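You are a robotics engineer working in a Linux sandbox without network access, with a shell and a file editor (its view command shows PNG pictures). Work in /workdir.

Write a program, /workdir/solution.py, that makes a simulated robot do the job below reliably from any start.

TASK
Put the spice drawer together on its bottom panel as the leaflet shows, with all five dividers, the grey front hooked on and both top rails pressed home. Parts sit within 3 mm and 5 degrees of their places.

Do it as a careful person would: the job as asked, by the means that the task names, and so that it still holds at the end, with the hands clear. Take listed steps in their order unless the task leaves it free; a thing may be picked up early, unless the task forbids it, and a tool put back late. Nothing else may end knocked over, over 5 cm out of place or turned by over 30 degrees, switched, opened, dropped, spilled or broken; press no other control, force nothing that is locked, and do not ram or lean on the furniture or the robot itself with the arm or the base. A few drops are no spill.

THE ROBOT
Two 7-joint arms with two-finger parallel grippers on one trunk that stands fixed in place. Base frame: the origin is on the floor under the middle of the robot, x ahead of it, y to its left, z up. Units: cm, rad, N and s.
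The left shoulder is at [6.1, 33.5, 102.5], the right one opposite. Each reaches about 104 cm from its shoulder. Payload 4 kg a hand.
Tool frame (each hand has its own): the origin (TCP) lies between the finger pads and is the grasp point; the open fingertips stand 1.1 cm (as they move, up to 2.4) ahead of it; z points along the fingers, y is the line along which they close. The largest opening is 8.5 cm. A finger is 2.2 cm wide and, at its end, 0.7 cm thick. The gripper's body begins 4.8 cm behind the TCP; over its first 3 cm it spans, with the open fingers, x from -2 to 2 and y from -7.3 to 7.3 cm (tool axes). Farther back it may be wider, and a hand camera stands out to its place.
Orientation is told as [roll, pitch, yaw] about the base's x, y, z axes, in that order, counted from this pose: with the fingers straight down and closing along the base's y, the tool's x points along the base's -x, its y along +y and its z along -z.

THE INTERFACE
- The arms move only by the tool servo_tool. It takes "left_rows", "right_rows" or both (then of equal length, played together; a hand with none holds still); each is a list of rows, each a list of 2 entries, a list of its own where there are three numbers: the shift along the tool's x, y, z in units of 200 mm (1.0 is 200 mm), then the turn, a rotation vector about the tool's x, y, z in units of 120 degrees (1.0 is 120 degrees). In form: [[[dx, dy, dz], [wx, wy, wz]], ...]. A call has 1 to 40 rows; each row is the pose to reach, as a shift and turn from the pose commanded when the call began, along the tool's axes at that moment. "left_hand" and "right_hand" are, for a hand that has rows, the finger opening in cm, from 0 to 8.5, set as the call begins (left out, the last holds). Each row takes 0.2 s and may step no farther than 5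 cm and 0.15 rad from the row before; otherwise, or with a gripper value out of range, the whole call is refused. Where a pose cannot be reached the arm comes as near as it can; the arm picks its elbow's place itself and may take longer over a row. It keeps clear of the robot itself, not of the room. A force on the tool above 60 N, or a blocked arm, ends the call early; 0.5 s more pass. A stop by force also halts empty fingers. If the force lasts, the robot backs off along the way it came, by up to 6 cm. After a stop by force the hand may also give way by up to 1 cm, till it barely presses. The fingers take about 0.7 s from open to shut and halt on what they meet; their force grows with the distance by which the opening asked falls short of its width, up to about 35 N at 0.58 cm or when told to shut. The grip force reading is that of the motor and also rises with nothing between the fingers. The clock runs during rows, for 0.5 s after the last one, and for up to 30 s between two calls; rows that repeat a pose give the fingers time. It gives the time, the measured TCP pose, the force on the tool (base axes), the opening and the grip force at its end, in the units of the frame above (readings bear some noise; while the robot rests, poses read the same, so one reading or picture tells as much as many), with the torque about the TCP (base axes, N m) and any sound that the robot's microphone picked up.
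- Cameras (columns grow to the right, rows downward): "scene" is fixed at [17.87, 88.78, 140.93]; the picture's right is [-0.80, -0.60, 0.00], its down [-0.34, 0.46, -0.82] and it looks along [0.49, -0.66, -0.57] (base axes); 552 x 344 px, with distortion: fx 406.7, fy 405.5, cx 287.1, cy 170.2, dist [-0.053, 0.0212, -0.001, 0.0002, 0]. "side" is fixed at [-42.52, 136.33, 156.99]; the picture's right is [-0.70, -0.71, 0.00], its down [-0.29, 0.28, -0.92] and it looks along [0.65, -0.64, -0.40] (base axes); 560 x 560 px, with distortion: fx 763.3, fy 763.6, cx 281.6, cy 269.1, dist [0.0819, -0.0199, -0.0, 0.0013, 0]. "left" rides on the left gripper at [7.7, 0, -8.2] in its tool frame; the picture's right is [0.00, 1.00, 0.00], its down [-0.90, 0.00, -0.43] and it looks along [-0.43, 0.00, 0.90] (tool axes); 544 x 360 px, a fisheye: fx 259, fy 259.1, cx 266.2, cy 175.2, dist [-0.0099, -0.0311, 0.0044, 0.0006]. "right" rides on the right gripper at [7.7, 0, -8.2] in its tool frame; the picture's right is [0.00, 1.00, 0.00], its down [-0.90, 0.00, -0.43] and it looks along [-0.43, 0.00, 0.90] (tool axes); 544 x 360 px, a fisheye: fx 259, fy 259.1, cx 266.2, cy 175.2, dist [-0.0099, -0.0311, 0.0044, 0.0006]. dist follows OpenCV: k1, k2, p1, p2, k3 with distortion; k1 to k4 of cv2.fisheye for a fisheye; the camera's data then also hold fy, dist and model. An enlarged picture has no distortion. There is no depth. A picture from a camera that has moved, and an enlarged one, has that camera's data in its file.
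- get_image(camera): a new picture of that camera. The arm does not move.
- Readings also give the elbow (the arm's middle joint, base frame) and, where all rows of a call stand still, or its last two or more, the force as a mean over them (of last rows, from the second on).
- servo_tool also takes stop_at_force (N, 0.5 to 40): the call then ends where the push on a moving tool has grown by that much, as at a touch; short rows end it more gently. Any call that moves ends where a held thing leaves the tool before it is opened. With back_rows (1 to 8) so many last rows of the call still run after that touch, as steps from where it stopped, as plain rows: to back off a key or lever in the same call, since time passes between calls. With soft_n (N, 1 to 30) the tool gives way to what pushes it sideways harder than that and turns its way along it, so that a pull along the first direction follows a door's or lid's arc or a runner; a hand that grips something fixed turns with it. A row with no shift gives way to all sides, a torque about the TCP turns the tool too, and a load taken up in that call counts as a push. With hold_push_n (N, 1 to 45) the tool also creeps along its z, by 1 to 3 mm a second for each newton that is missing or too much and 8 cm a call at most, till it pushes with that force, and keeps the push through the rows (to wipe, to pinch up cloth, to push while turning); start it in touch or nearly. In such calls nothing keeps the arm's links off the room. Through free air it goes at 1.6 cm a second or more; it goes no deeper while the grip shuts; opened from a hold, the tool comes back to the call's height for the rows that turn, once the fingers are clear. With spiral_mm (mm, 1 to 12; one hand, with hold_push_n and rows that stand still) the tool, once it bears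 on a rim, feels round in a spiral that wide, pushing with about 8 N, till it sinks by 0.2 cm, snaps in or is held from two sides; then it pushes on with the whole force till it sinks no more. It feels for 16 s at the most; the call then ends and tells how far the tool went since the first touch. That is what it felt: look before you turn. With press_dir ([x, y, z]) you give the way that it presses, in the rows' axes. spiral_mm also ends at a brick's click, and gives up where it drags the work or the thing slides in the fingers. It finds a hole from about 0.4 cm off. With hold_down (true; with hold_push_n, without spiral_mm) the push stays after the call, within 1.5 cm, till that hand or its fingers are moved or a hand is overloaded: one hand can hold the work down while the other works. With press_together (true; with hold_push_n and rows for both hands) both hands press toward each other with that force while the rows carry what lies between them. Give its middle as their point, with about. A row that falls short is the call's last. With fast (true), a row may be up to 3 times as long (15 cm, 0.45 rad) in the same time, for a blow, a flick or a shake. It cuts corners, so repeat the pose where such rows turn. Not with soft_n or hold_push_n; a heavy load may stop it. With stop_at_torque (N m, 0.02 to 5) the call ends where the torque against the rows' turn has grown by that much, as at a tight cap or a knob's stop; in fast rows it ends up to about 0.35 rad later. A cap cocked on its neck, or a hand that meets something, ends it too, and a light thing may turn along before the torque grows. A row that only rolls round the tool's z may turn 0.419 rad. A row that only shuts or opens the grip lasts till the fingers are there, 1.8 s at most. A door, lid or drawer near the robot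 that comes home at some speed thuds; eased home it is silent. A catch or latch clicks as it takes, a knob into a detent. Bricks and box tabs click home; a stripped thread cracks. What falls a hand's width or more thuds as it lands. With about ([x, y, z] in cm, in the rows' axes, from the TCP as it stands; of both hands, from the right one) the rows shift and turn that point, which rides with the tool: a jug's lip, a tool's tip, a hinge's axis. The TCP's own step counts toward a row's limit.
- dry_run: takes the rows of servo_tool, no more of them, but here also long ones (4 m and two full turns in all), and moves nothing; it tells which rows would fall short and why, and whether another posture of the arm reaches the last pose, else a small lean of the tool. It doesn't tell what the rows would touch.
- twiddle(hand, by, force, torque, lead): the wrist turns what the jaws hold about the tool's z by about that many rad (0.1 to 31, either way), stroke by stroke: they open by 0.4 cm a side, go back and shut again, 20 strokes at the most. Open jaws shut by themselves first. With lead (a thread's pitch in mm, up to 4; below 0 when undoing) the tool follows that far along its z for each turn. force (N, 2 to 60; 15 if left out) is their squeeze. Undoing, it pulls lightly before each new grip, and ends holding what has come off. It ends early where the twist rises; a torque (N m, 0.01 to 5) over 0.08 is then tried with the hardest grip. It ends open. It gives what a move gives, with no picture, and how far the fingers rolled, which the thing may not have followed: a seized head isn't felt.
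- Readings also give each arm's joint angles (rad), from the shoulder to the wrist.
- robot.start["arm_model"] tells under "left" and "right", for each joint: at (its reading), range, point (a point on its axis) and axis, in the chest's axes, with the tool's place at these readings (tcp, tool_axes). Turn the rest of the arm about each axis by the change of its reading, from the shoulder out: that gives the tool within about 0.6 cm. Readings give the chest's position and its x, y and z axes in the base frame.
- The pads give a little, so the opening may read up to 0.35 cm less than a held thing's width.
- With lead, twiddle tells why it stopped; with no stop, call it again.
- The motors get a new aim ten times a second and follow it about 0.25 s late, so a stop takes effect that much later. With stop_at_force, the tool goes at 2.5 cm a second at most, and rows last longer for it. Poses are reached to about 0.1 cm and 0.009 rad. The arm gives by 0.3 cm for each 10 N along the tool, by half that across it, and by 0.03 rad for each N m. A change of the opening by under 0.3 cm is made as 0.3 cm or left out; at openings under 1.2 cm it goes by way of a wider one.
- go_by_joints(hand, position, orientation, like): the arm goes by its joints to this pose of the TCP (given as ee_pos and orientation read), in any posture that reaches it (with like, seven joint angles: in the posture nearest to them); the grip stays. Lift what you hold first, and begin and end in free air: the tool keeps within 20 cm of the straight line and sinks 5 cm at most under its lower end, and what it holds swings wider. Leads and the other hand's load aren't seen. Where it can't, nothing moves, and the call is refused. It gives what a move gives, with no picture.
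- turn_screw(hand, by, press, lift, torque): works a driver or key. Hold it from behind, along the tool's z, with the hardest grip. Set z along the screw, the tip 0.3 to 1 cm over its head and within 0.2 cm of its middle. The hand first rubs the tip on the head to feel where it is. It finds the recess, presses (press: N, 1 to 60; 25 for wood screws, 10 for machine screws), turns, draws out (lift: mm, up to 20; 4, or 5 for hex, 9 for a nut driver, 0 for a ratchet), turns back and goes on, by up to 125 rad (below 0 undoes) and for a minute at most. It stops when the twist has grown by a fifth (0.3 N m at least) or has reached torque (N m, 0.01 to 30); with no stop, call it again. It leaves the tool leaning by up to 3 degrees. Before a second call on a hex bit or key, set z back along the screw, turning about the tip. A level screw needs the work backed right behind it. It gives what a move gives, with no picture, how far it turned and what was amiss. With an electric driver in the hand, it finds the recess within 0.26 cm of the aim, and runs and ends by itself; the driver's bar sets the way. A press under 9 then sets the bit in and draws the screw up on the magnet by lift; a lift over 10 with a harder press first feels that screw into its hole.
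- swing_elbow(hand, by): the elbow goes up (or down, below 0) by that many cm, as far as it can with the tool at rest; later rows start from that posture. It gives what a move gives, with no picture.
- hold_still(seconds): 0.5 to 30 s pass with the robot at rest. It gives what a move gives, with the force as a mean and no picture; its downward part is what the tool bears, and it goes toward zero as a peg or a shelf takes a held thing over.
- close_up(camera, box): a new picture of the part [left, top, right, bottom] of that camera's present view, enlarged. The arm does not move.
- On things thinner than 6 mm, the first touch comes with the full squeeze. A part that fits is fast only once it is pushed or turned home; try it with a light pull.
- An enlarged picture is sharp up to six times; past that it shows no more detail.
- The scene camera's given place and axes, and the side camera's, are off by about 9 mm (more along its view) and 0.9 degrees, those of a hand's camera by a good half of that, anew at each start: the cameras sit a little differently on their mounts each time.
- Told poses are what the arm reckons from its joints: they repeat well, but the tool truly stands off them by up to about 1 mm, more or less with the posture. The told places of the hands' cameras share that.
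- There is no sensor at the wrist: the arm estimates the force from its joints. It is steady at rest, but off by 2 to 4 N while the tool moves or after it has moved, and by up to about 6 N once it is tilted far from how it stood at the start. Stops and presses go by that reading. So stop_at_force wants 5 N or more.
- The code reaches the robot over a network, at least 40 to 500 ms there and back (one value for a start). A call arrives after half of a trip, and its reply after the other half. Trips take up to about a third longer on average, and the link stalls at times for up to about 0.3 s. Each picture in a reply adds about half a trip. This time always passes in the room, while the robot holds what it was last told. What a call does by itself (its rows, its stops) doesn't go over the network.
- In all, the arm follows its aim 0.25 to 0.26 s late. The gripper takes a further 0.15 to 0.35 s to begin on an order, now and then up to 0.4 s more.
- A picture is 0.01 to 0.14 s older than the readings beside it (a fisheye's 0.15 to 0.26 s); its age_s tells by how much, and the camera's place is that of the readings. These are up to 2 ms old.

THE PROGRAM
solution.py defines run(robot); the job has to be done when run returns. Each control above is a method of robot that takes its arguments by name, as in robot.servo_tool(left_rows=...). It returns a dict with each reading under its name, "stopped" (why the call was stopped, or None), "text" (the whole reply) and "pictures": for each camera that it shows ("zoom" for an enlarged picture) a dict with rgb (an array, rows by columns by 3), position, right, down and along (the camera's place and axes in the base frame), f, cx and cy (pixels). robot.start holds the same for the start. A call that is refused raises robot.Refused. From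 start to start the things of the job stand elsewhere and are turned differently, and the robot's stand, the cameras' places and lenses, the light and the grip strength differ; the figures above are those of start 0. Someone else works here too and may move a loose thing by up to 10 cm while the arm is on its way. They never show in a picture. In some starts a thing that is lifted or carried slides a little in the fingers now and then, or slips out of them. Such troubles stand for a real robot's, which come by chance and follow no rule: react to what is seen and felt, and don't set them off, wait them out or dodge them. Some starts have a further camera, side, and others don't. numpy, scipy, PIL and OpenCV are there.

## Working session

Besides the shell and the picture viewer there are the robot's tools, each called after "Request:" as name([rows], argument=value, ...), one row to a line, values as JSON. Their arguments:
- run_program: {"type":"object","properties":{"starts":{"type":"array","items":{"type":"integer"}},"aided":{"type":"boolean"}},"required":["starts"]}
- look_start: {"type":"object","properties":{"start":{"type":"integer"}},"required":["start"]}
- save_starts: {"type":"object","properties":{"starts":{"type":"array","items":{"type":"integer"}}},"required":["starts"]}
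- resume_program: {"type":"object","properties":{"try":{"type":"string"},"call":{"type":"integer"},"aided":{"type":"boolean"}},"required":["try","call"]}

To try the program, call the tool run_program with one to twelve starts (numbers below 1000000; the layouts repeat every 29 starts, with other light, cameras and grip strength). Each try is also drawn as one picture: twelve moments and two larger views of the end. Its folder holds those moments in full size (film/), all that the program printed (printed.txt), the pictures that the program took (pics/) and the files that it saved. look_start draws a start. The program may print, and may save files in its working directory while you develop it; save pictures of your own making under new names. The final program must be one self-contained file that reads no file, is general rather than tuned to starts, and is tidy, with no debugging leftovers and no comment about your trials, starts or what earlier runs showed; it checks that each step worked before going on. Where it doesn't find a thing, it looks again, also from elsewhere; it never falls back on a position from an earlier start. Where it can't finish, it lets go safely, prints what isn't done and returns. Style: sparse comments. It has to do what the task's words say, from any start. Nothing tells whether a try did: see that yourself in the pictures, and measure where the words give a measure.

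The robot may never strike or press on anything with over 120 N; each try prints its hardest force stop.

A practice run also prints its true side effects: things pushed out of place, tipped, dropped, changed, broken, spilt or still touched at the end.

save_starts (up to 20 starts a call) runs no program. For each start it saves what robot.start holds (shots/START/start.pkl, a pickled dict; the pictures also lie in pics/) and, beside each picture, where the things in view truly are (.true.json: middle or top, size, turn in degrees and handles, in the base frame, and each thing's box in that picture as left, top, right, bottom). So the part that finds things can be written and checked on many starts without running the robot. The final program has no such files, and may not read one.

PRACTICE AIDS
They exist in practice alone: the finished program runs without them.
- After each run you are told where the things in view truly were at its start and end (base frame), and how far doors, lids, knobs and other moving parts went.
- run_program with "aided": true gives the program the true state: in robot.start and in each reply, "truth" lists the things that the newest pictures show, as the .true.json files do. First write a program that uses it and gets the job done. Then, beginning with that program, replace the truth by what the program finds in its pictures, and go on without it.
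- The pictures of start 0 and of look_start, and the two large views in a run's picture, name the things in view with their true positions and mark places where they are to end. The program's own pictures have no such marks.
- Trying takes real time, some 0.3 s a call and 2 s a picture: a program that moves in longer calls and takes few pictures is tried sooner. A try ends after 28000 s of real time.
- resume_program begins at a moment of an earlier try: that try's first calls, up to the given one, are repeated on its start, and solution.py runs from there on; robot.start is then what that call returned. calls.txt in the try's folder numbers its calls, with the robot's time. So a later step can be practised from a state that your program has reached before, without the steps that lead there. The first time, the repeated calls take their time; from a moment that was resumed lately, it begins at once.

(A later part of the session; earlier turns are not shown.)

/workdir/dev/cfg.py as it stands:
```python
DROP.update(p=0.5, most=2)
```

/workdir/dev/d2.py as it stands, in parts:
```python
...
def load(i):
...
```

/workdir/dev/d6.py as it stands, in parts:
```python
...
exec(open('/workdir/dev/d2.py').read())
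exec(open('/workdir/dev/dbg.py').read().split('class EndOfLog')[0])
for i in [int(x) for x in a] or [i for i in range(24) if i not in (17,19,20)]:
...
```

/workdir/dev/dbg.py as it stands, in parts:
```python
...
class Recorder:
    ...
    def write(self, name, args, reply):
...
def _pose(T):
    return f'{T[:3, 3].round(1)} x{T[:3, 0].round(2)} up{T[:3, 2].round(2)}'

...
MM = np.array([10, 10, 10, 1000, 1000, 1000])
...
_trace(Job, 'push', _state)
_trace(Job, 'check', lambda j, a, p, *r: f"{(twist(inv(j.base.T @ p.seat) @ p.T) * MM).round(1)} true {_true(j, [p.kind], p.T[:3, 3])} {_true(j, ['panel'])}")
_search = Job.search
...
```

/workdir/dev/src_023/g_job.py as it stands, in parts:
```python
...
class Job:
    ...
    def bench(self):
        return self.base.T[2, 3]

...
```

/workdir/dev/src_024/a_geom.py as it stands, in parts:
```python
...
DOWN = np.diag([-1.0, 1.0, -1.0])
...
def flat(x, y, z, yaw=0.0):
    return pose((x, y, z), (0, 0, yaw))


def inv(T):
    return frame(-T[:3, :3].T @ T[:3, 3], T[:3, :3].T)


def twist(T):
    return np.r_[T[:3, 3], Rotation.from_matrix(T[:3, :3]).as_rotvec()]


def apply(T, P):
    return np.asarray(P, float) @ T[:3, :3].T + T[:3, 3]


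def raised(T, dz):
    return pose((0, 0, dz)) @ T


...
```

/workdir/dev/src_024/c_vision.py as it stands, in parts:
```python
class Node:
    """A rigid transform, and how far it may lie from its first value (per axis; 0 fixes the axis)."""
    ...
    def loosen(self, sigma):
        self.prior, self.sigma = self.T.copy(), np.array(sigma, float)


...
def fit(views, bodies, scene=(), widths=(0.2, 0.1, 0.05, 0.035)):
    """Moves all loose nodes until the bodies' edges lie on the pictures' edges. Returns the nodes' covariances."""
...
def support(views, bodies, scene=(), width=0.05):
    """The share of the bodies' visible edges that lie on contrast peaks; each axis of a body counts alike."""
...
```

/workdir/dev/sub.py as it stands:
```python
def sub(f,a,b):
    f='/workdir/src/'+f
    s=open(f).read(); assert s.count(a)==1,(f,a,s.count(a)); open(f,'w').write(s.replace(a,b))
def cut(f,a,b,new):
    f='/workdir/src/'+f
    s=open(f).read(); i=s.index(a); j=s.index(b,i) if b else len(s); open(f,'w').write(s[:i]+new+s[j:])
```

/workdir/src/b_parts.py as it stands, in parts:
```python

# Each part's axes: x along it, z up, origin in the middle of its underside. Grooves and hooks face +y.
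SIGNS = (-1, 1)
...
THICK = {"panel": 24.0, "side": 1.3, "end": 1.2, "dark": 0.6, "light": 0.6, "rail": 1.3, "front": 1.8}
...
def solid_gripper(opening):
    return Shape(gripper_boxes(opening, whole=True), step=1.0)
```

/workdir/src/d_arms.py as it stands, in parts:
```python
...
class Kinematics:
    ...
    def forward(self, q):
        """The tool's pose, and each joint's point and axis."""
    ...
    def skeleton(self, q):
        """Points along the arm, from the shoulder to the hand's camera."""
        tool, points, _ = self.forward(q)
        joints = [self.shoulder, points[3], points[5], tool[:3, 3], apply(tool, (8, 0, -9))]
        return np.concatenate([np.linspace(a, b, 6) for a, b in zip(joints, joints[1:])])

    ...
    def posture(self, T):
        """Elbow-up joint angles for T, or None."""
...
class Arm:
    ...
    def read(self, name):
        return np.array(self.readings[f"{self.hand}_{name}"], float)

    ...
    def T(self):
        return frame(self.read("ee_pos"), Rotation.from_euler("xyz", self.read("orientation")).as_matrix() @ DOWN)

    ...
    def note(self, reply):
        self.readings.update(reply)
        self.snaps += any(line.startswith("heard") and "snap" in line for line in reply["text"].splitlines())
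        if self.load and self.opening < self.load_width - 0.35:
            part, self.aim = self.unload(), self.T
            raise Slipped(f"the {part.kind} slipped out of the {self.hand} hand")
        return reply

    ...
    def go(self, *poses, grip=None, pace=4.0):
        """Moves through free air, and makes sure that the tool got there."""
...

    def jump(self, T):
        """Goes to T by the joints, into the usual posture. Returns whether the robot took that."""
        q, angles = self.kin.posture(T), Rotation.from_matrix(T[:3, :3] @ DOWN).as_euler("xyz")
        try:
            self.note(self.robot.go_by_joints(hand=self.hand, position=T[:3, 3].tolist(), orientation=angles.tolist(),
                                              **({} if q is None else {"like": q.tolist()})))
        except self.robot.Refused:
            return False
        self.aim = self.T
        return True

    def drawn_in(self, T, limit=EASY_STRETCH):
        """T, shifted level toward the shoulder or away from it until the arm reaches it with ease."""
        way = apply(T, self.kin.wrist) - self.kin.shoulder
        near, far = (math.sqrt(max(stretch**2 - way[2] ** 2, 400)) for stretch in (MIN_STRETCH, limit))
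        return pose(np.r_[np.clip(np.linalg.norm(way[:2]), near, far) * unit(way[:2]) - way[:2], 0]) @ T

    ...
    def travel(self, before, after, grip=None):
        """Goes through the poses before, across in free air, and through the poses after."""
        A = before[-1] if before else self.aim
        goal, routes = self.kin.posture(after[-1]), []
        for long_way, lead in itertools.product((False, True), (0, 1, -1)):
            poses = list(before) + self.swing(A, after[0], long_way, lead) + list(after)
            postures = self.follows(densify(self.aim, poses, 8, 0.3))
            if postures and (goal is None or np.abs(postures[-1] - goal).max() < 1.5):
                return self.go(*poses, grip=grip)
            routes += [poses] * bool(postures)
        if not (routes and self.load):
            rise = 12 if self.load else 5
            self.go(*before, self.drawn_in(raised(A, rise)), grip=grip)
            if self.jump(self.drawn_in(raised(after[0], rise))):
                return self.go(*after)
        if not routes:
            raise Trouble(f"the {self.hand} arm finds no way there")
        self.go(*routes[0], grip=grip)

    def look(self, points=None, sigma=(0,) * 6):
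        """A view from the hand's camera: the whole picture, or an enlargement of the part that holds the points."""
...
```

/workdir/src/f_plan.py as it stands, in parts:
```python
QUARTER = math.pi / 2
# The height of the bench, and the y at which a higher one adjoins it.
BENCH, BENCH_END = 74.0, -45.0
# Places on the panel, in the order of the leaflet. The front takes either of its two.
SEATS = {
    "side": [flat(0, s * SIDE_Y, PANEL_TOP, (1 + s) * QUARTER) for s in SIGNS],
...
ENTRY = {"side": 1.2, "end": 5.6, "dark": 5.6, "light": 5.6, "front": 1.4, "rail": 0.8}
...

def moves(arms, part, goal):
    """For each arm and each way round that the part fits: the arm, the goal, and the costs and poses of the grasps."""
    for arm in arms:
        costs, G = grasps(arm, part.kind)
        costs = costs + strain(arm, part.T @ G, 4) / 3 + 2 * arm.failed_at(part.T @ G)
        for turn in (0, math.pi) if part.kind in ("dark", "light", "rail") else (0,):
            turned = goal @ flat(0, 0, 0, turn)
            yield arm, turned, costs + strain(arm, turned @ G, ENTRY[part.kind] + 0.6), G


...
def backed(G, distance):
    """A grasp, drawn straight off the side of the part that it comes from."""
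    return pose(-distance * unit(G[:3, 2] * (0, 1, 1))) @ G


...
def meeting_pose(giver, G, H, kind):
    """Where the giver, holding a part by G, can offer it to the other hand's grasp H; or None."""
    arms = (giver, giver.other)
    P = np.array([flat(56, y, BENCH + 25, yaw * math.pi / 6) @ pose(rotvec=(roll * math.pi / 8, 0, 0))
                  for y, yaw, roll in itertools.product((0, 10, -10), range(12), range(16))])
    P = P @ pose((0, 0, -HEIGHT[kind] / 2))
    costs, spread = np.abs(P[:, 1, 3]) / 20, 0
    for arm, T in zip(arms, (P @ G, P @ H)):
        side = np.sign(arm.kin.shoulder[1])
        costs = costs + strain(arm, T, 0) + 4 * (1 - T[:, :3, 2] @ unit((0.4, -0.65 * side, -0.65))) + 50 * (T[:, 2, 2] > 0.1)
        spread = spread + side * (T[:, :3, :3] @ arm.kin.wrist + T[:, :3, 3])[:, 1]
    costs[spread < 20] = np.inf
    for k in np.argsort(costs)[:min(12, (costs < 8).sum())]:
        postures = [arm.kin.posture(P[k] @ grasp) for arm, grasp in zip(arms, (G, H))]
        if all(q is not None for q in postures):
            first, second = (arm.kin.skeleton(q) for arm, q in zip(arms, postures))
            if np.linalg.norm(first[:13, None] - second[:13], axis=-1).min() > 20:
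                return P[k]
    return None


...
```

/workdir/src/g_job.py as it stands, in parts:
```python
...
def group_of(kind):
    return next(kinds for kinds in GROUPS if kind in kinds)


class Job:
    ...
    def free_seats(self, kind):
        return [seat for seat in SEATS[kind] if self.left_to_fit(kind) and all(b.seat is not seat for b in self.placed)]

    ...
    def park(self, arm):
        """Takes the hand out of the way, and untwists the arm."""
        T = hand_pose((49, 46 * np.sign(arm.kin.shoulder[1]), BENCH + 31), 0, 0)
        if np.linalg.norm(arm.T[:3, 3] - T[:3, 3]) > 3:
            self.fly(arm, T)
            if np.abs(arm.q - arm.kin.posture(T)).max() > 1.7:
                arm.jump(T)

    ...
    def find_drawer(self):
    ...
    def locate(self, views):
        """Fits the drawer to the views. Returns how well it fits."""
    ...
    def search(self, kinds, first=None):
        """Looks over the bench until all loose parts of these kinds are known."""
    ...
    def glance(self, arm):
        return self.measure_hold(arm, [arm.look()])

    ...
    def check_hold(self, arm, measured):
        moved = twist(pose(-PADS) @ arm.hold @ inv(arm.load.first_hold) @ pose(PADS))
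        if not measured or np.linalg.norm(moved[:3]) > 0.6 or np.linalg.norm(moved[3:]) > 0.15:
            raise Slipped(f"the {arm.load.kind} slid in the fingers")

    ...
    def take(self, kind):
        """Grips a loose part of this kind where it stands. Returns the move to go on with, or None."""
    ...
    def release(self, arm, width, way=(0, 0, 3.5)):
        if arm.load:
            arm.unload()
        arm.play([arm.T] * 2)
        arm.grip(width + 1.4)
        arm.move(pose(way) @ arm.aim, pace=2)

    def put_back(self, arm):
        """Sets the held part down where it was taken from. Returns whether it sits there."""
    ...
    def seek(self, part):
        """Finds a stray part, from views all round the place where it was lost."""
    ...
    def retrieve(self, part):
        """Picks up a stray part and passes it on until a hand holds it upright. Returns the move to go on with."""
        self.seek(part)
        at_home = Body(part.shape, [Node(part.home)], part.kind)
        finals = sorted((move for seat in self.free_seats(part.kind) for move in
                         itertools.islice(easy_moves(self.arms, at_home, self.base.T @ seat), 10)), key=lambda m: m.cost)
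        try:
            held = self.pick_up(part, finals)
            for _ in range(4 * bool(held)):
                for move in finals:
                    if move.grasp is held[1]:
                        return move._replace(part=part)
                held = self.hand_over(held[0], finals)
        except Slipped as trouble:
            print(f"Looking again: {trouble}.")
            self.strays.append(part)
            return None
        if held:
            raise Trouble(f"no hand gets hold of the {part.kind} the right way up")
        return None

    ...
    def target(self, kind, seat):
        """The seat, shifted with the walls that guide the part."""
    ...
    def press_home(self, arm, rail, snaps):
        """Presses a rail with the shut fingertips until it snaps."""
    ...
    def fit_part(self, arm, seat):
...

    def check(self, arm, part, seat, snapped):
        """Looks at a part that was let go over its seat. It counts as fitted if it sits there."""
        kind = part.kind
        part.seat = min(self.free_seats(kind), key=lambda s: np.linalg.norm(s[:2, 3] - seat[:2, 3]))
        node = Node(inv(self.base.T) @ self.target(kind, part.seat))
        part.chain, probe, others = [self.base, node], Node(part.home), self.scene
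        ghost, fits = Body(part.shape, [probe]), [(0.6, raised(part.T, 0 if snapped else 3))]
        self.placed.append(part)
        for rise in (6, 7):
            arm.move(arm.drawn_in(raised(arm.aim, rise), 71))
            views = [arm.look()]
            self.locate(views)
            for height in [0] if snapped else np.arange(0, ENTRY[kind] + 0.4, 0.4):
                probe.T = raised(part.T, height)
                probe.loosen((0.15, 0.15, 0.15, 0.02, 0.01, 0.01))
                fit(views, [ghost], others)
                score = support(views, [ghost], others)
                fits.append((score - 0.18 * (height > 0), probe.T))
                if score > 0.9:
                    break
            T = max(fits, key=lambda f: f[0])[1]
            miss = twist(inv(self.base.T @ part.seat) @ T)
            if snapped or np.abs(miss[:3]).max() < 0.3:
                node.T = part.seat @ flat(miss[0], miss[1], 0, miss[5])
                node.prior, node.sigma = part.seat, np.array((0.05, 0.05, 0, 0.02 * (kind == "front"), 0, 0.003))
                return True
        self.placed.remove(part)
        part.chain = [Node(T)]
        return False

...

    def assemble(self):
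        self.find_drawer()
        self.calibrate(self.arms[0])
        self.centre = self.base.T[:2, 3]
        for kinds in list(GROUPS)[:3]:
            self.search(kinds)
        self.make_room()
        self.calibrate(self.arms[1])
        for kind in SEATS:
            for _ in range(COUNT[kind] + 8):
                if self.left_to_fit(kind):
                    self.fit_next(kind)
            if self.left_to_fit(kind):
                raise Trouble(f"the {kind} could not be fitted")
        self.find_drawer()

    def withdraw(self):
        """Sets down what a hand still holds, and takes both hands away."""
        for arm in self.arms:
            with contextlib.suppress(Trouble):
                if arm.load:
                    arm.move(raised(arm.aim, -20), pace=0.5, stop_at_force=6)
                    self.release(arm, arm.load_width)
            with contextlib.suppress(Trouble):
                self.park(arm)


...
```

```bash
cd /workdir && python3 - <<'E'
exec(open('dev/sub.py').read())
cut('d_arms.py','    def jump(self, T):','    def drawn_in(','''    def hop(self, T, q):
        """Goes to T by the joints, into the posture nearest to q. Returns whether the robot took that."""
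        angles = Rotation.from_matrix(T[:3, :3] @ DOWN).as_euler("xyz")
        try:
            self.note(self.robot.go_by_joints(hand=self.hand, position=T[:3, 3].tolist(), orientation=angles.tolist(),
                                              **({} if q is None else {"like": q.tolist()})))
        except self.robot.Refused:
            return False
        self.aim = self.T
        return True

    def jump(self, T):
        """Goes to T by the joints, into the usual posture: at once, or else in steps that stay high over the bench."""
        goal, points = self.kin.posture(T), solid_gripper(8.5).points
        if self.load:
            points = np.r_[points, apply(self.hold, self.load.shape.points)]
        elif self.hop(T, goal):
            return True
        if goal is None:
            return False
        for q in np.linspace(self.q, goal, 2 + int(np.abs(goal - self.q).max() / 0.6))[1:]:
            P = self.kin.forward(q)[0]
            there = self.hop(raised(P, max(BENCH + 13 - apply(P, points)[:, 2].min(), 0)), q)
        return there

''')
sub('d_arms.py','''            rise = 12 if self.load else 5
            self.go(*before, self.drawn_in(raised(A, rise)), grip=grip)
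            if self.jump(self.drawn_in(raised(after[0], rise))):
''','''            self.go(*before, self.drawn_in(raised(A, 0 if self.load else 5)), grip=grip)
            if self.jump(self.drawn_in(raised(after[0], 5))):
''')
sub('f_plan.py','''# The height of the bench, and the y at which a higher one adjoins it.
BENCH, BENCH_END = 74.0, -45.0
''','')
sub('b_parts.py','''# Each part's axes:''','''# The height of the bench, and the y at which a higher one adjoins it.
BENCH, BENCH_END = 74.0, -45.0

# Each part's axes:''')
sub('f_plan.py','''def moves(arms, part, goal):''','''def ways_round(kind):
    return (0, math.pi) if kind in ("dark", "light", "rail") else (0,)


def moves(arms, part, goal):''')
sub('f_plan.py','''for turn in (0, math.pi) if part.kind in ("dark", "light", "rail") else (0,):''','''for turn in ways_round(part.kind):''')
sub('f_plan.py','''        postures = [arm.kin.posture(P[k] @ grasp) for arm, grasp in zip(arms, (G, H))]
        if all(q is not None for q in postures):
            first, second = (arm.kin.skeleton(q) for arm, q in zip(arms, postures))
''','''        postures = [arm.kin.posture(P[k] @ backed(grasp, d)) for d in (0, 7) for arm, grasp in zip(arms, (G, H))]
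        if all(q is not None for q in postures):
            first, second = (arm.kin.skeleton(q) for arm, q in zip(arms, postures))
''')
sub('g_job.py','''        self.seek(part)
        at_home''','''        self.seek(part)
        if part.kind != "rail" and self.admit(part):
            return None
        at_home''')
cut('g_job.py','    def check(self, arm, part, seat, snapped):','    def assemble(self):','''    def admit(self, part, slack=0.3):
        """Counts a stray part as fitted if it sits at a free seat. Returns whether it does."""
        for seat, turn in itertools.product(self.free_seats(part.kind), ways_round(part.kind)):
            miss = twist(inv(self.base.T @ seat) @ part.T @ flat(0, 0, 0, turn))
            if np.abs(miss * (1, 1, 1, 4, 10, 10)).max() < slack:
                node = Node(seat, (0.05, 0.05, 0, 0.02 * (part.kind == "front"), 0, 0.003))
                node.T = seat @ flat(miss[0], miss[1], 0, miss[5])
                part.seat, part.chain = seat, [self.base, node]
                self.strays.remove(part)
                self.placed.append(part)
                return True
        return False

    def check(self, arm, part, seat, snapped):
        """Looks at a part that was let go on its seat. Returns whether it sits there."""
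        node, fits = part.chain[0], [(0.6, raised(part.T, 0 if snapped else 3))]
        for rise in (6, 7):
            arm.move(arm.drawn_in(raised(arm.aim, rise), 71))
            views = [arm.look()]
            self.locate(views)
            for height in [0] if snapped else np.arange(0, ENTRY[part.kind] + 0.4, 0.4):
                node.T = raised(self.target(part.kind, seat), height)
                node.loosen((0.15, 0.15, 0.15, 0.02, 0.01, 0.01))
                fit(views, [part], self.scene)
                score = support(views, [part], self.scene)
                fits.append((score - 0.18 * (height > 0), node.T))
                if score > 0.9:
                    break
            node.T = max(fits, key=lambda f: f[0])[1]
            if self.admit(part, 1.5 if snapped else 0.3):
                return True
        return False

    def fit_next(self, kind):
        """One try at fitting a part of this kind."""
        self.search(group_of(kind))
        move = self.retrieve(self.strays[-1]) if self.strays else None
        if move is None and any(b.kind == kind for b in self.loose):
            move = self.take(kind)
        if move is None:
            return
        arm, part, seat, snaps, seated = move.arm, move.part, inv(self.base.T) @ move.goal, move.arm.snaps, True
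        try:
            arm.go(raised(arm.aim, 2.5), pace=0.8)
            self.check_hold(arm, self.glance(arm))
            self.fit_part(arm, seat)
        except Trouble as trouble:
            print(f"Trying again: {trouble}.")
            seated, back = arm.snaps > snaps, False
            with contextlib.suppress(Slipped):
                back = arm.load and not seated and self.put_back(arm)
            self.release(arm, THICK[kind])
            if back:
                part.chain = [Node(part.home)]
                self.loose.append(part)
                if not isinstance(trouble, Slipped):
                    arm.bad_grasps.append(part.home @ move.grasp)
                    self.find_drawer()
                return
        self.strays.append(part)
        if seated and self.check(arm, part, seat, arm.snaps > snaps) and kind == "rail":
            self.press_home(arm, part, snaps)
        self.park(arm.other)

''')
sub('g_job.py','arm.move(raised(arm.aim, -20), pace=0.5, stop_at_force=6)','arm.move(raised(arm.aim, BENCH - arm.aim[2, 3]), pace=0.5, stop_at_force=6)')
s=open('dev/dbg.py').read()
s=s.replace('''lambda j, a, p, *r: f"{(twist(inv(j.base.T @ p.seat) @ p.T) * MM).round(1)} true''','''lambda j, a, p, *r: f"{(twist(inv(j.base.T @ p.seat) @ p.T) * MM).round(1) if p.seat is not None else _pose(p.T)} true''')
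open('dev/dbg.py','w').write(s)
E
echo "DROP.update(p=0.4, most=3)" > dev/cfg.py; dev/build.sh dev/dbg.py dev/drop.py dev/cfg.py
```

```text
1912 solution.py
```

Request:
run_program(starts=[142,143,144,145,146,147,148,149], aided=true)

```text
start 142: the program ran to its end; ended at 906 s after 453 calls; force stops 0; side effects: none; picture: runs/027_start142/film.png
truly, at the start (base frame, cm): drawer bottom middle [57.9, 29.8, 75.2], turned -98.0 degrees; drawer side middle [54.7, 61.0, 78.0], turned -98.0 degrees; drawer end middle [54.1, 56.7, 77.6], turned 82.0 degrees; dark divider middle [56.6, 7.6, 77.3], turned -98.0 degrees; drawer side middle [53.5, 52.4, 78.0], turned 82.0 degrees; drawer end middle [53.0, 48.0, 77.6], turned -98.0 degrees; dark divider middle [55.5, 0.3, 77.3], turned -98.0 degrees; light divider middle [57.1, 11.3, 77.3], turned -98.0 degrees; light divider middle [56.1, 4.0, 77.3], turned -98.0 degrees; light divider middle [55.0, -3.4, 77.3], turned -98.0 degrees; grey shaker front middle [66.1, 78.4, 78.4], turned 112.0 degrees; walnut top rail middle [67.4, -10.1, 74.6], turned -91.0 degrees; walnut top rail middle [59.1, -16.4, 74.6], turned 76.0 degrees; divider rack middle [56.1, 4.0, 75.1], turned -98.0 degrees; board rack middle [53.8, 54.5, 75.1], turned -98.0 degrees; drawer leaflet middle [86.2, 25.9, 87.3], turned -82.0 degrees
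truly, at the end (base frame, cm): drawer bottom middle [58.0, 29.8, 75.2], turned -98.0 degrees; drawer side middle [59.5, 41.1, 78.4], turned -98.0 degrees; drawer end middle [68.8, 28.4, 78.0], turned 172.0 degrees; dark divider middle [57.5, 26.3, 77.7], turned -98.0 degrees; drawer side middle [56.5, 18.6, 78.4], turned 82.0 degrees; drawer end middle [47.1, 31.3, 78.0], turned -8.0 degrees; dark divider middle [58.5, 33.4, 77.7], turned -98.0 degrees; light divider middle [56.4, 15.5, 75.2], turned 82.0 degrees; light divider middle [58.0, 29.8, 77.7], turned -8.0 degrees; light divider middle [52.6, 30.5, 77.7], turned -8.0 degrees; grey shaker front middle [66.1, 78.4, 78.4], turned 112.0 degrees; walnut top rail middle [67.4, -10.1, 74.6], turned -91.0 degrees; walnut top rail middle [59.1, -16.4, 74.6], turned 76.0 degrees; maple clamping caul middle [60.2, -53.3, 90.4], turned 89.0 degrees; maple clamping caul middle [67.1, -53.7, 90.4], turned 89.0 degrees; maple clamping caul middle [73.5, -53.8, 90.4], turned 93.0 degrees
DROP end 5/24
Trying again: the end slipped out of the left hand.
DROP dark 8/12
Trying again: the dark slipped out of the left hand.
DROP light 4/21
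Trying again: the light slipped out of the left hand.
Not done: the light could not be fitted. Still to fit: 1 light, 1 front, 2 rail.
calls 453 t 905.6

start 143: the program ran to its end; ended at 1249 s after 679 calls; force stops 0; side effects: none; picture: runs/027_start143/film.png
truly, at the start (base frame, cm): drawer bottom middle [68.2, 20.8, 75.2], turned 91.0 degrees; drawer side middle [72.3, 51.0, 78.0], turned -89.0 degrees; drawer end middle [72.4, 46.7, 77.6], turned 91.0 degrees; dark divider middle [69.2, 0.0, 77.3], turned -86.0 degrees; drawer side middle [72.5, 42.3, 78.0], turned 91.0 degrees; drawer end middle [72.6, 38.0, 77.6], turned -89.0 degrees; dark divider middle [69.7, -7.4, 77.3], turned -86.0 degrees; light divider middle [68.9, 3.7, 77.3], turned -86.0 degrees; light divider middle [69.4, -3.7, 77.3], turned -86.0 degrees; light divider middle [70.0, -11.0, 77.3], turned -86.0 degrees; grey shaker front middle [92.9, 59.1, 78.4], turned -87.0 degrees; walnut top rail middle [72.4, -18.9, 74.6], turned -85.0 degrees; walnut top rail middle [75.9, -24.6, 74.6], turned 96.0 degrees; divider rack middle [69.4, -3.7, 75.1], turned -86.0 degrees; board rack middle [72.5, 44.5, 75.1], turned -89.0 degrees
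truly, at the end (base frame, cm): drawer bottom middle [64.3, 20.8, 75.2], turned 89.0 degrees; drawer side middle [64.5, 32.2, 78.4], turned -91.0 degrees; drawer end middle [53.4, 21.0, 78.0], turned -1.0 degrees; dark divider middle [64.4, 24.4, 77.7], turned -91.0 degrees; drawer side middle [64.1, 9.5, 78.4], turned 89.0 degrees; drawer end middle [75.2, 20.7, 78.0], turned 179.0 degrees; dark divider middle [64.3, 17.2, 77.7], turned -91.0 degrees; light divider middle [69.7, 20.7, 77.7], turned 179.0 degrees; light divider middle [64.3, 20.9, 77.7], turned 179.0 degrees; light divider middle [58.9, 20.9, 77.7], turned -1.0 degrees; grey shaker front middle [51.0, 21.1, 78.5], turned -1.0 degrees; walnut top rail middle [64.5, 32.2, 81.5], turned -91.0 degrees; walnut top rail middle [64.1, 9.5, 81.5], turned 89.0 degrees; maple clamping caul middle [75.2, -63.2, 90.4], turned 89.0 degrees; board rack middle [72.5, 44.3, 75.1], turned -88.0 degrees; maple clamping caul middle [82.2, -63.7, 90.4], turned 89.0 degrees
DROP side 3/18
Trying again: the side slipped out of the left hand.
Trying again: the side slid in the fingers.
DROP dark 7/14
Trying again: the dark slipped out of the left hand.
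The drawer is assembled.
calls 679 t 1249.2

start 144: the program ran to its end; ended at 692 s after 325 calls; force stops 0; side effects: none; picture: runs/027_start144/film.png
truly, at the start (base frame, cm): drawer bottom middle [68.6, 32.2, 75.2], turned -104.0 degrees; drawer side middle [68.8, 63.9, 78.0], turned -85.0 degrees; drawer end middle [69.1, 59.6, 77.6], turned 95.0 degrees; dark divider middle [64.6, 9.1, 77.3], turned -93.0 degrees; drawer side middle [69.5, 55.3, 78.0], turned 95.0 degrees; drawer end middle [69.8, 50.9, 77.6], turned -85.0 degrees; dark divider middle [64.2, 1.8, 77.3], turned -93.0 degrees; light divider middle [64.8, 12.8, 77.3], turned -93.0 degrees; light divider middle [64.4, 5.4, 77.3], turned -93.0 degrees; light divider middle [64.0, -1.9, 77.3], turned -93.0 degrees; grey shaker front middle [79.0, 78.2, 78.4], turned 87.0 degrees; walnut top rail middle [70.4, -8.3, 74.6], turned -90.0 degrees; walnut top rail middle [62.9, -16.1, 74.6], turned -108.0 degrees; divider rack middle [64.4, 5.4, 75.1], turned -93.0 degrees; maple clamping caul middle [70.2, -53.3, 90.4], turned 89.0 degrees
truly, at the end (base frame, cm): drawer bottom middle [65.9, 32.1, 75.2], turned -105.0 degrees; drawer side middle [68.9, 43.1, 78.4], turned -105.0 degrees; drawer end middle [76.4, 29.2, 78.0], turned 165.0 degrees; dark divider middle [65.7, 17.1, 76.2], turned -99.0 degrees; drawer side middle [62.9, 21.1, 78.4], turned 75.0 degrees; drawer end middle [55.4, 34.9, 78.0], turned -15.0 degrees; dark divider middle [66.9, 35.5, 77.7], turned -105.0 degrees; light divider middle [64.8, 12.8, 77.3], turned -93.0 degrees; light divider middle [64.4, 5.5, 77.3], turned -93.0 degrees; light divider middle [64.0, -1.9, 77.3], turned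 -93.0 degrees; grey shaker front middle [79.0, 78.2, 78.4], turned 87.0 degrees; walnut top rail middle [70.4, -8.3, 74.6], turned -90.0 degrees; walnut top rail middle [62.9, -16.1, 74.6], turned -108.0 degrees; maple clamping caul middle [70.2, -53.3, 90.4], turned 89.0 degrees; maple clamping caul middle [77.1, -53.7, 90.4], turned 89.0 degrees; board rack middle [69.3, 57.4, 75.1], turned -86.0 degrees
Trying again: the side slid in the fingers.
DROP end 13/18
Trying again: the end slipped out of the left hand.
DROP dark 3/14
Trying again: the dark slipped out of the left hand.
Not done: the dark could not be fitted. Still to fit: 1 dark, 3 light, 1 front, 2 rail.
calls 325 t 692.1

start 145: the program ran to its end; ended at 365 s after 157 calls; force stops 0; side effects: none; picture: runs/027_start145/film.png
truly, at the start (base frame, cm): drawer bottom middle [71.1, 12.6, 75.2], turned -91.0 degrees; drawer side middle [74.6, 47.0, 78.0], turned -93.0 degrees; drawer end middle [74.4, 42.7, 77.6], turned 87.0 degrees; dark divider middle [73.5, -8.3, 77.3], turned -89.0 degrees; drawer side middle [74.3, 38.3, 78.0], turned 87.0 degrees; drawer end middle [74.1, 34.0, 77.6], turned -93.0 degrees; dark divider middle [73.6, -15.7, 77.3], turned -89.0 degrees; light divider middle [73.5, -4.6, 77.3], turned -89.0 degrees; light divider middle [73.5, -12.0, 77.3], turned -89.0 degrees; light divider middle [73.6, -19.4, 77.3], turned -89.0 degrees; grey shaker front middle [74.2, 61.1, 78.4], turned -100.0 degrees; walnut top rail middle [77.9, -24.5, 74.6], turned -92.0 degrees; walnut top rail middle [78.9, -29.7, 74.6], turned -92.0 degrees; maple clamping caul middle [75.2, -68.3, 90.4], turned 89.0 degrees; maple clamping caul middle [82.1, -68.7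, 90.4], turned 89.0 degrees; divider rack middle [73.5, -12.0, 75.1], turned -89.0 degrees
truly, at the end (base frame, cm): drawer bottom middle [64.1, 12.3, 75.2], turned -90.0 degrees; drawer side middle [65.1, 28.1, 74.6], turned 125.0 degrees; drawer end middle [74.4, 42.7, 77.6], turned 87.0 degrees; dark divider middle [73.5, -8.3, 77.3], turned -89.0 degrees; drawer side middle [64.1, 1.0, 78.4], turned 89.0 degrees; drawer end middle [74.1, 34.0, 77.6], turned -93.0 degrees; dark divider middle [73.6, -15.7, 77.3], turned -89.0 degrees; light divider middle [73.5, -4.6, 77.3], turned -89.0 degrees; light divider middle [73.5, -12.0, 77.3], turned -89.0 degrees; light divider middle [73.6, -19.4, 77.3], turned -89.0 degrees; grey shaker front middle [74.2, 61.1, 78.4], turned -100.0 degrees; walnut top rail middle [77.9, -24.5, 74.6], turned -92.0 degrees; walnut top rail middle [78.9, -29.7, 74.6], turned -92.0 degrees; maple clamping caul middle [75.2, -68.3, 90.4], turned 89.0 degrees; board rack middle [74.3, 40.5, 75.1], turned -93.0 degrees; maple clamping caul middle [82.1, -68.7, 90.4], turned 89.0 degrees
DROP side 8/14
Trying again: the side slipped out of the left hand.
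Not done: the side could not be fitted. Still to fit: 1 side, 2 end, 2 dark, 3 light, 1 front, 2 rail.
calls 157 t 365.0

start 146: the program ran to its end; ended at 1192 s after 617 calls; force stops 0; side effects: none; picture: runs/027_start146/film.png
truly, at the start (base frame, cm): drawer bottom middle [64.2, 19.6, 75.2], turned -100.0 degrees; drawer side middle [61.6, 53.1, 78.0], turned -87.0 degrees; drawer end middle [61.8, 48.8, 77.6], turned 93.0 degrees; dark divider middle [64.3, -2.6, 77.3], turned -89.0 degrees; drawer side middle [62.0, 44.4, 78.0], turned 93.0 degrees; drawer end middle [62.2, 40.1, 77.6], turned -87.0 degrees; dark divider middle [64.5, -10.0, 77.3], turned -89.0 degrees; light divider middle [64.2, 1.1, 77.3], turned -89.0 degrees; light divider middle [64.4, -6.3, 77.3], turned -89.0 degrees; light divider middle [64.6, -13.7, 77.3], turned -89.0 degrees; grey shaker front middle [63.3, 63.8, 78.4], turned 93.0 degrees; walnut top rail middle [60.5, -18.9, 74.6], turned -88.0 degrees; walnut top rail middle [62.5, -28.2, 74.6], turned -116.0 degrees; divider rack middle [64.4, -6.3, 75.1], turned -89.0 degrees; board rack middle [61.9, 46.6, 75.1], turned -87.0 degrees; maple clamping caul middle [65.2, -63.2, 90.4], turned 89.0 degrees
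truly, at the end (base frame, cm): drawer bottom middle [62.5, 19.4, 75.2], turned -100.0 degrees; drawer side middle [64.5, 30.6, 78.4], turned -100.0 degrees; drawer end middle [73.3, 17.6, 78.0], turned 170.0 degrees; dark divider middle [63.2, 22.9, 77.7], turned -100.0 degrees; drawer side middle [60.5, 8.2, 78.4], turned 80.0 degrees; drawer end middle [51.8, 21.3, 78.0], turned -10.0 degrees; dark divider middle [61.9, 15.9, 77.7], turned -100.0 degrees; light divider middle [67.8, 18.5, 77.7], turned 170.0 degrees; light divider middle [57.2, 20.4, 77.7], turned -10.0 degrees; light divider middle [62.5, 19.4, 77.7], turned -10.0 degrees; grey shaker front middle [49.4, 21.8, 78.5], turned -10.0 degrees; walnut top rail middle [64.5, 30.6, 81.5], turned -100.0 degrees; walnut top rail middle [60.5, 8.2, 81.5], turned -100.0 degrees; maple clamping caul middle [65.2, -63.2, 90.4], turned 89.0 degrees; maple clamping caul middle [72.2, -63.7, 90.4], turned 89.0 degrees; board rack middle [61.9, 46.6, 75.1], turned -87.0 degrees
DROP end 19/24
Trying again: the end slipped out of the left hand.
DROP end 14/22
Trying again: the end slipped out of the left hand.
DROP dark 0/14
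Trying again: the dark slipped out of the left hand.
The drawer is assembled.
calls 617 t 1191.7

start 147: the program ran to its end; ended at 1174 s after 568 calls; force stops 0; side effects: none; picture: runs/027_start147/film.png
truly, at the start (base frame, cm): drawer bottom middle [65.0, 9.3, 75.2], turned -84.0 degrees; drawer side middle [64.4, 41.5, 78.0], turned -94.0 degrees; drawer end middle [64.2, 37.2, 77.6], turned 86.0 degrees; dark divider middle [57.8, -11.9, 77.3], turned -93.0 degrees; drawer side middle [63.9, 32.8, 78.0], turned 86.0 degrees; drawer end middle [63.6, 28.5, 77.6], turned -94.0 degrees; dark divider middle [57.5, -19.3, 77.3], turned -93.0 degrees; light divider middle [58.0, -8.2, 77.3], turned -93.0 degrees; light divider middle [57.6, -15.6, 77.3], turned -93.0 degrees; light divider middle [57.3, -23.0, 77.3], turned -93.0 degrees; grey shaker front middle [65.1, 50.8, 78.4], turned -82.0 degrees; walnut top rail middle [66.2, -28.3, 74.6], turned -88.0 degrees; walnut top rail middle [67.2, -34.4, 74.6], turned 93.0 degrees; divider rack middle [57.6, -15.6, 75.1], turned -93.0 degrees; board rack middle [64.0, 35.0, 75.1], turned -94.0 degrees; maple clamping caul middle [65.2, -73.3, 90.4], turned 89.0 degrees
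truly, at the end (base frame, cm): drawer bottom middle [65.3, 9.3, 75.2], turned -84.0 degrees; drawer side middle [64.2, 20.6, 78.4], turned -84.0 degrees; drawer end middle [54.5, 8.2, 78.0], turned 6.0 degrees; dark divider middle [65.7, 5.7, 77.7], turned -84.0 degrees; drawer side middle [66.4, -2.0, 78.4], turned 96.0 degrees; drawer end middle [76.2, 10.4, 78.0], turned -174.0 degrees; dark divider middle [65.0, 12.9, 77.7], turned -84.0 degrees; light divider middle [60.0, 8.8, 77.7], turned -174.0 degrees; light divider middle [65.3, 9.3, 77.7], turned -174.0 degrees; light divider middle [70.7, 9.9, 77.7], turned -174.0 degrees; grey shaker front middle [52.0, 8.0, 78.5], turned 6.0 degrees; walnut top rail middle [64.2, 20.6, 81.5], turned -84.0 degrees; walnut top rail middle [66.4, -2.0, 81.5], turned 96.0 degrees; maple clamping caul middle [65.2, -73.3, 90.4], turned 89.0 degrees; board rack middle [64.0, 34.9, 75.1], turned -94.0 degrees; maple clamping caul middle [72.1, -73.7, 90.4], turned 89.0 degrees
DROP dark 0/16
Trying again: the dark slipped out of the left hand.
DROP light 8/21
Trying again: the light slipped out of the left hand.
DROP light 11/20
Trying again: the light slipped out of the left hand.
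The drawer is assembled.
calls 568 t 1173.8

start 148: the program ran to its end; ended at 336 s after 130 calls; force stops 0; side effects: none; picture: runs/027_start148/film.png
truly, at the start (base frame, cm): drawer bottom middle [66.7, 29.0, 75.2], turned 176.0 degrees; drawer side middle [71.2, 59.5, 78.0], turned -87.0 degrees; drawer end middle [71.4, 55.1, 77.6], turned 93.0 degrees; dark divider middle [71.8, 4.2, 77.3], turned -94.0 degrees; drawer side middle [71.6, 50.8, 78.0], turned 93.0 degrees; drawer end middle [71.8, 46.4, 77.6], turned -87.0 degrees; dark divider middle [71.2, -3.2, 77.3], turned -94.0 degrees; light divider middle [72.1, 7.9, 77.3], turned -94.0 degrees; light divider middle [71.5, 0.5, 77.3], turned -94.0 degrees; light divider middle [70.9, -6.9, 77.3], turned -94.0 degrees; grey shaker front middle [82.2, 74.0, 78.4], turned -73.0 degrees; walnut top rail middle [77.6, -14.4, 74.6], turned -94.0 degrees; walnut top rail middle [73.5, -19.9, 74.6], turned -85.0 degrees
truly, at the end (base frame, cm): drawer bottom middle [63.3, 27.9, 75.2], turned 176.0 degrees; drawer side middle [74.6, 27.0, 78.4], turned 176.0 degrees; drawer end middle [71.3, 54.9, 77.6], turned 93.0 degrees; dark divider middle [71.8, 4.2, 77.3], turned -94.0 degrees; drawer side middle [52.8, 27.4, 75.8], turned -48.0 degrees; drawer end middle [71.8, 46.2, 77.6], turned -87.0 degrees; dark divider middle [71.2, -3.2, 77.3], turned -94.0 degrees; light divider middle [72.1, 7.9, 77.3], turned -94.0 degrees; light divider middle [71.5, 0.5, 77.3], turned -94.0 degrees; light divider middle [70.9, -6.9, 77.3], turned -94.0 degrees; grey shaker front middle [82.2, 74.0, 78.4], turned -73.0 degrees; walnut top rail middle [77.6, -14.4, 74.6], turned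 -94.0 degrees; walnut top rail middle [73.5, -19.9, 74.6], turned -85.0 degrees; maple clamping caul middle [70.2, -58.3, 90.4], turned 89.0 degrees; maple clamping caul middle [77.1, -58.7, 90.4], turned 89.0 degrees; board rack middle [71.5, 52.7, 75.1], turned -87.0 degrees
DROP side 17/22
Trying again: the side slipped out of the left hand.
Not done: the dropped side was not found. Still to fit: 1 side, 2 end, 2 dark, 3 light, 1 front, 2 rail.
calls 130 t 335.8

start 149: the program ran to its end; ended at 1075 s after 570 calls; force stops 0; side effects: none; picture: runs/027_start149/film.png
truly, at the start (base frame, cm): drawer bottom middle [65.0, 12.8, 75.2], turned 91.0 degrees; drawer side middle [62.3, 47.9, 78.0], turned -107.0 degrees; drawer end middle [61.0, 43.7, 77.6], turned 73.0 degrees; dark divider middle [66.4, -7.9, 77.3], turned -94.0 degrees; drawer side middle [59.7, 39.6, 78.0], turned 73.0 degrees; drawer end middle [58.5, 35.4, 77.6], turned -107.0 degrees; dark divider middle [65.9, -15.3, 77.3], turned -94.0 degrees; light divider middle [66.7, -4.2, 77.3], turned -94.0 degrees; light divider middle [66.2, -11.6, 77.3], turned -94.0 degrees; light divider middle [65.7, -19.0, 77.3], turned -94.0 degrees; grey shaker front middle [67.3, 65.3, 78.4], turned -71.0 degrees; walnut top rail middle [57.5, -25.8, 74.6], turned -90.0 degrees; walnut top rail middle [68.9, -30.3, 74.6], turned 93.0 degrees; divider rack middle [66.2, -11.6, 75.1], turned -94.0 degrees; board rack middle [60.4, 41.7, 75.1], turned -107.0 degrees
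truly, at the end (base frame, cm): drawer bottom middle [65.1, 12.9, 75.2], turned 91.0 degrees; drawer side middle [64.9, 24.3, 78.4], turned -89.0 degrees; drawer end middle [76.0, 13.1, 78.0], turned -179.0 degrees; dark divider middle [65.1, 16.5, 77.7], turned -89.0 degrees; drawer side middle [65.2, 1.5, 78.4], turned 91.0 degrees; drawer end middle [54.2, 12.7, 78.0], turned 1.0 degrees; dark divider middle [65.2, 9.3, 77.7], turned -89.0 degrees; light divider middle [70.5, 13.0, 77.7], turned -179.0 degrees; light divider middle [65.1, 12.9, 77.7], turned -179.0 degrees; light divider middle [59.7, 12.8, 77.7], turned 1.0 degrees; grey shaker front middle [51.8, 12.7, 78.5], turned 1.0 degrees; walnut top rail middle [64.9, 24.3, 81.5], turned -89.0 degrees; walnut top rail middle [65.2, 1.5, 81.5], turned 91.0 degrees; maple clamping caul middle [65.2, -68.3, 90.4], turned 89.0 degrees; board rack middle [60.3, 41.6, 75.1], turned -107.0 degrees; maple clamping caul middle [72.1, -68.7, 90.4], turned 89.0 degrees
DROP side 6/18
Trying again: the side slipped out of the left hand.
DROP side 0/14
Trying again: the side slipped out of the left hand.
DROP end 0/22
Trying again: the end slipped out of the left hand.
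Looking again: the light is not where it was.
Trying again: the front slipped out of the left hand.
The drawer is assembled.
calls 570 t 1074.9
```

```bash
cd /workdir && for s in 142 144 145 148; do echo == $s; grep -n -E "DROP|seek|pick_up|RAISED|!!" runs/027_start$s/trace.txt | grep -v "heard: a snap\|sounds" | cut -c1-300 | tail -9; done; grep -h "seek\|DROP" runs/027_start{143,146,147,149}/trace.txt | cut -c1-270; python3 - <<'E'
import cv2,numpy as np
ims=[cv2.imread(f'/workdir/runs/027_start{s}/film.png')[600:,:640] for s in (142,144,145,148)]
cv2.imwrite('/workdir/view/m.png',np.vstack([np.hstack(ims[:2]),np.hstack(ims[2:])]))
E
```

```text
== 142
259:  [410-410] pick_up(light@[56.08 13.21 76.26]/172.1, [9]) -> None 
272:  [410-426] seek(light@[56.08 13.21 76.26]/172.1) -> None [56.1 13.2 76. ] x[-0.99  0.14  0.  ] up[ 0.13  0.97 -0.21] true light[56.4, 15.5, 75.2]/82/t112/z[74.0, 76.4] light[58.0, 29.8, 77.7]/-8/t0/z[75.2, 80.2] light[52.6, 30.5, 77.7]/-8/t0/z[75.2, 80.2]
273:  [426-426] pick_up(light@[56.07 13.16 76.05]/172.1, [9]) -> None 
281:  [426-436] seek(light@[56.07 13.16 76.05]/172.1) -> None [56.1 13.2 76.2] x[-0.99  0.14  0.  ] up[ 0.12  0.92 -0.37] true light[56.4, 15.5, 75.2]/82/t112/z[74.0, 76.4] light[58.0, 29.8, 77.7]/-8/t0/z[75.2, 80.2] light[52.6, 30.5, 77.7]/-8/t0/z[75.2, 80.2]
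282:  [436-436] pick_up(light@[56.11 13.22 76.23]/172.2, [9]) -> None 
290:  [436-444] seek(light@[56.11 13.22 76.23]/172.2) -> None [56.1 13.2 76.2] x[-0.99  0.14  0.01] up[ 0.13  0.93 -0.35] true light[56.4, 15.5, 75.2]/82/t112/z[74.0, 76.4] light[58.0, 29.8, 77.7]/-8/t0/z[75.2, 80.2] light[52.6, 30.5, 77.7]/-8/t0/z[75.2, 80.2]
291:  [444-444] pick_up(light@[56.1  13.24 76.2 ]/172.2, [9]) -> None 
299:  [444-452] seek(light@[56.1  13.24 76.2 ]/172.2) -> None [56.1 13.3 76.2] x[-0.99  0.14  0.  ] up[ 0.12  0.92 -0.37] true light[56.4, 15.5, 75.2]/82/t112/z[74.0, 76.4] light[58.0, 29.8, 77.7]/-8/t0/z[75.2, 80.2] light[52.6, 30.5, 77.7]/-8/t0/z[75.2, 80.2]
300:  [452-452] pick_up(light@[56.07 13.26 76.21]/172.2, [9]) -> None 
== 144
186:  [292-292] pick_up(dark@[65.51 15.68 74.03]/171.1, [10]) -> None 
194:  [292-300] seek(dark@[65.51 15.68 74.03]/171.1) -> None [65.5 15.7 74.1] x[-0.99  0.16  0.  ] up[0.09 0.55 0.83] true dark[65.7, 17.1, 76.2]/-99/t35/z[74.0, 78.4] dark[66.9, 35.5, 77.7]/-105/t0/z[75.2, 80.2]
195:  [300-300] pick_up(dark@[65.5  15.68 74.06]/171.0, [10]) -> None 
203:  [300-308] seek(dark@[65.5  15.68 74.06]/171.0) -> None [65.5 15.7 74.1] x[-0.99  0.16  0.  ] up[0.09 0.55 0.83] true dark[65.7, 17.1, 76.2]/-99/t35/z[74.0, 78.4] dark[66.9, 35.5, 77.7]/-105/t0/z[75.2, 80.2]
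204:  [308-308] pick_up(dark@[65.5  15.68 74.05]/171.1, [10]) -> None 
212:  [308-316] seek(dark@[65.5  15.68 74.05]/171.1) -> None [65.5 15.7 74. ] x[-0.99  0.16 -0.  ] up[0.08 0.55 0.83] true dark[65.7, 17.1, 76.2]/-99/t35/z[74.0, 78.4] dark[66.9, 35.5, 77.7]/-105/t0/z[75.2, 80.2]
213:  [316-316] pick_up(dark@[65.52 15.68 74.04]/171.1, [10]) -> None 
221:  [316-324] seek(dark@[65.52 15.68 74.04]/171.1) -> None [65.5 15.7 74. ] x[-0.99  0.16  0.  ] up[0.09 0.55 0.83] true dark[65.7, 17.1, 76.2]/-99/t35/z[74.0, 78.4] dark[66.9, 35.5, 77.7]/-105/t0/z[75.2, 80.2]
222:  [324-324] pick_up(dark@[65.51 15.68 74.03]/171.0, [10]) -> None 
== 145
88:  [124-124] pick_up(side@[65.1  24.91 74.77]/-178.7, [10]) -> None 
96:  [124-132] seek(side@[65.1  24.91 74.77]/-178.7) -> None [65.1 24.9 74.7] x[-1.   -0.02 -0.  ] up[-0.02  1.   -0.  ] true side[65.1, 28.1, 74.6]/125/t90/z[74.0, 75.3] side[64.1, 1.0, 78.4]/89/t0/z[75.2, 81.6]
97:  [132-132] pick_up(side@[65.12 24.92 74.72]/-178.7, [10]) -> None 
105:  [132-140] seek(side@[65.12 24.92 74.72]/-178.7) -> None [65.1 24.9 74.8] x[-1.   -0.02 -0.  ] up[-0.02  1.   -0.01] true side[65.1, 28.1, 74.6]/125/t90/z[74.0, 75.3] side[64.1, 1.0, 78.4]/89/t0/z[75.2, 81.6]
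106:  [140-140] pick_up(side@[65.12 24.92 74.77]/-178.7, [10]) -> None 
114:  [140-148] seek(side@[65.12 24.92 74.77]/-178.7) -> None [65.1 24.9 74.8] x[-1.   -0.02  0.01] up[-0.02  1.   -0.01] true side[65.1, 28.1, 74.6]/125/t90/z[74.0, 75.3] side[64.1, 1.0, 78.4]/89/t0/z[75.2, 81.6]
115:  [148-148] pick_up(side@[65.11 24.89 74.81]/-178.7, [10]) -> None 
123:  [148-156] seek(side@[65.11 24.89 74.81]/-178.7) -> None [65.1 24.9 74.8] x[-1.   -0.02  0.  ] up[-0.02  1.   -0.  ] true side[65.1, 28.1, 74.6]/125/t90/z[74.0, 75.3] side[64.1, 1.0, 78.4]/89/t0/z[75.2, 81.6]
124:  [156-156] pick_up(side@[65.1  24.92 74.8 ]/-178.7, [10]) -> None 
== 148
21:    !! call 25 servo_tool: stopped in row 4 (left hand): the held thing left the tool; the commanded pose is now the measured one []
60:  DROP side at [53.26 29.69 84.44]/-87.2 row 17/22
83:  [94-129] seek(side@[52.02 28.4  84.43]/-93.3) RAISED Trouble: the dropped side was not found
84:  [94-129] retrieve(side@[52.02 28.4  84.43]/-93.3) RAISED Trouble: the dropped side was not found
85:  [94-129] fit_next(side) RAISED Trouble: the dropped side was not found
  DROP side at [71.78 39.54 84.53]/1.5 row 3/18
  [67-76] seek(side@[69.66 31.39 84.51]/0.5) -> None [72.5 27.3 75.8] x[ 1.   -0.06  0.  ] up[0.06 0.97 0.25] true side[72.3, 51.0, 78.0]/-89/t0/z[74.8, 81.2] side[72.6, 29.6, 76.4]/-94/t106/z[75.0, 77.9]
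  [161-169] seek(side@[72.35 42.09 75.62]/1.4) -> None [72.4 42.1 81.3] x[ 1.    0.03 -0.  ] up[-0.   -0.01 -1.  ] true side[72.3, 50.8, 78.0]/-89/t0/z[74.8, 81.2] side[72.4, 42.1, 78.0]/-88/t180/z[74.8, 81.2]
  DROP dark at [66.19  7.97 84.55]/1.0 row 7/14
  [353-361] seek(dark@[64.17 17.13 84.59]/-0.9) -> None [64.8 12.7 78.4] x[0.96 0.03 0.28] up[-0.02  1.   -0.06] true dark[69.2, 0.0, 77.3]/-86/t0/z[74.8, 79.8] dark[64.8, 15.1, 78.4]/-178/t90/z[75.2, 81.6]
  DROP end at [61.16 17.55 84.5 ]/80.1 row 19/24
  [132-140] seek(end@[68.42 17.53 85.33]/79.8) -> None [61.1 17.7 78.2] x[ 0.18  0.95 -0.27] up[0.05 0.27 0.96] true end[61.8, 48.8, 77.6]/93/t0/z[74.8, 80.4] end[61.1, 18.4, 80.9]/169/t16/z[75.2, 86.7]
  DROP end at [60.91 21.87 84.46]/68.7 row 14/22
  [191-202] seek(end@[60.96 17.56 84.39]/79.7) -> None [61.6 20.9 78.3] x[0.32 0.91 0.27] up[ 0.17 -0.33  0.93] true end[61.9, 20.0, 80.9]/165/t22/z[75.2, 86.6] end[50.6, 21.4, 78.0]/-10/t0/z[75.2, 80.8]
  DROP dark at [64.31 -2.77 77.35]/1.2 row 0/14
  [314-324] seek(dark@[64.32 -2.77 77.33]/1.2) -> None [64.4 -2.7 74.8] x[ 1.    0.02 -0.  ] up[ 0. -0.  1.] true dark[64.4, -2.7, 77.3]/-89/t0/z[74.8, 79.8] dark[60.8, 15.9, 77.7]/-100/t0/z[75.2, 80.2]
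  DROP dark at [ 57.45 -19.51  77.32]/177.6 row 0/16
  [211-221] seek(dark@[ 57.44 -19.48  77.33]/177.6) -> None [ 57.4 -19.3  74.9] x[-1.    0.05  0.  ] up[ 0. -0.  1.] true dark[65.5, 5.7, 77.7]/-84/t0/z[75.2, 80.2] dark[57.4, -19.3, 77.3]/-93/t0/z[74.8, 79.8]
  DROP light at [61.27 -0.83 84.54]/142.6 row 8/21
  [280-288] seek(light@[62.85  3.08 84.54]/125.2) -> None [62.4  1.3 81.1] x[-0.71  0.7  -0.  ] up[ 0.7   0.71 -0.01] true light[64.0, 3.2, 81.1]/76/t90/z[80.8, 81.4] light[57.6, -15.7, 77.3]/-93/t0/z[74.8, 79.8] light[57.3, -23.1, 77.3]/-93/t0/z[74.8, 79.8]
  DROP light at [62.54  0.09 84.47]/125.2 row 11/20
  [389-399] seek(light@[64.21  5.59 84.54]/107.7) -> None [63.2  4.3 80.9] x[-0.53  0.85 -0.03] up[ 0.85  0.53 -0.02] true light[59.8, 8.7, 77.7]/-174/t0/z[75.2, 80.2] light[65.2, 5.6, 80.8]/96/t91/z[80.2, 81.5] light[70.6, 9.7, 77.7]/-174/t0/z[75.2, 80.2]
  DROP side at [61.49 26.87 84.46]/-11.1 row 6/18
  [44-54] seek(side@[62.83 17.29 84.48]/-6.7) -> None [62.5 21.6 75.3] x[ 0.99 -0.14 -0.  ] up[-0. -0.  1.] true side[62.3, 47.9, 78.0]/-107/t0/z[74.8, 81.2] side[62.5, 21.5, 78.4]/82/t0/z[75.2, 81.6]
  DROP side at [62.05 47.82 77.25]/163.3 row 0/14
  [107-115] seek(side@[62.02 47.78 77.28]/163.3) -> None [62.2 47.9 74.9] x[-0.96  0.29  0.  ] up[-0.   -0.01  1.  ] true side[62.2, 47.8, 78.0]/-107/t0/z[74.8, 81.2] side[65.2, 1.5, 78.4]/91/t0/z[75.2, 81.6]
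  DROP end at [58.4  35.27 77.34]/163.3 row 0/22
  [162-170] seek(end@[58.38 35.29 77.38]/163.3) -> None [58.5 35.3 74.9] x[-0.96  0.29 -0.  ] up[-0. -0.  1.] true end[61.0, 43.6, 77.6]/73/t0/z[74.8, 80.4] end[58.5, 35.3, 77.6]/-107/t0/z[74.8, 80.4]
  [435-444] seek(front@[66.67 63.9  84.52]/-158.3) -> None [66.9 65.3 74.8] x[-0.95 -0.3  -0.  ] up[-0.26  0.83  0.48] true front[65.8, 68.9, 77.1]/-73/t61/z[72.1, 82.1]
```

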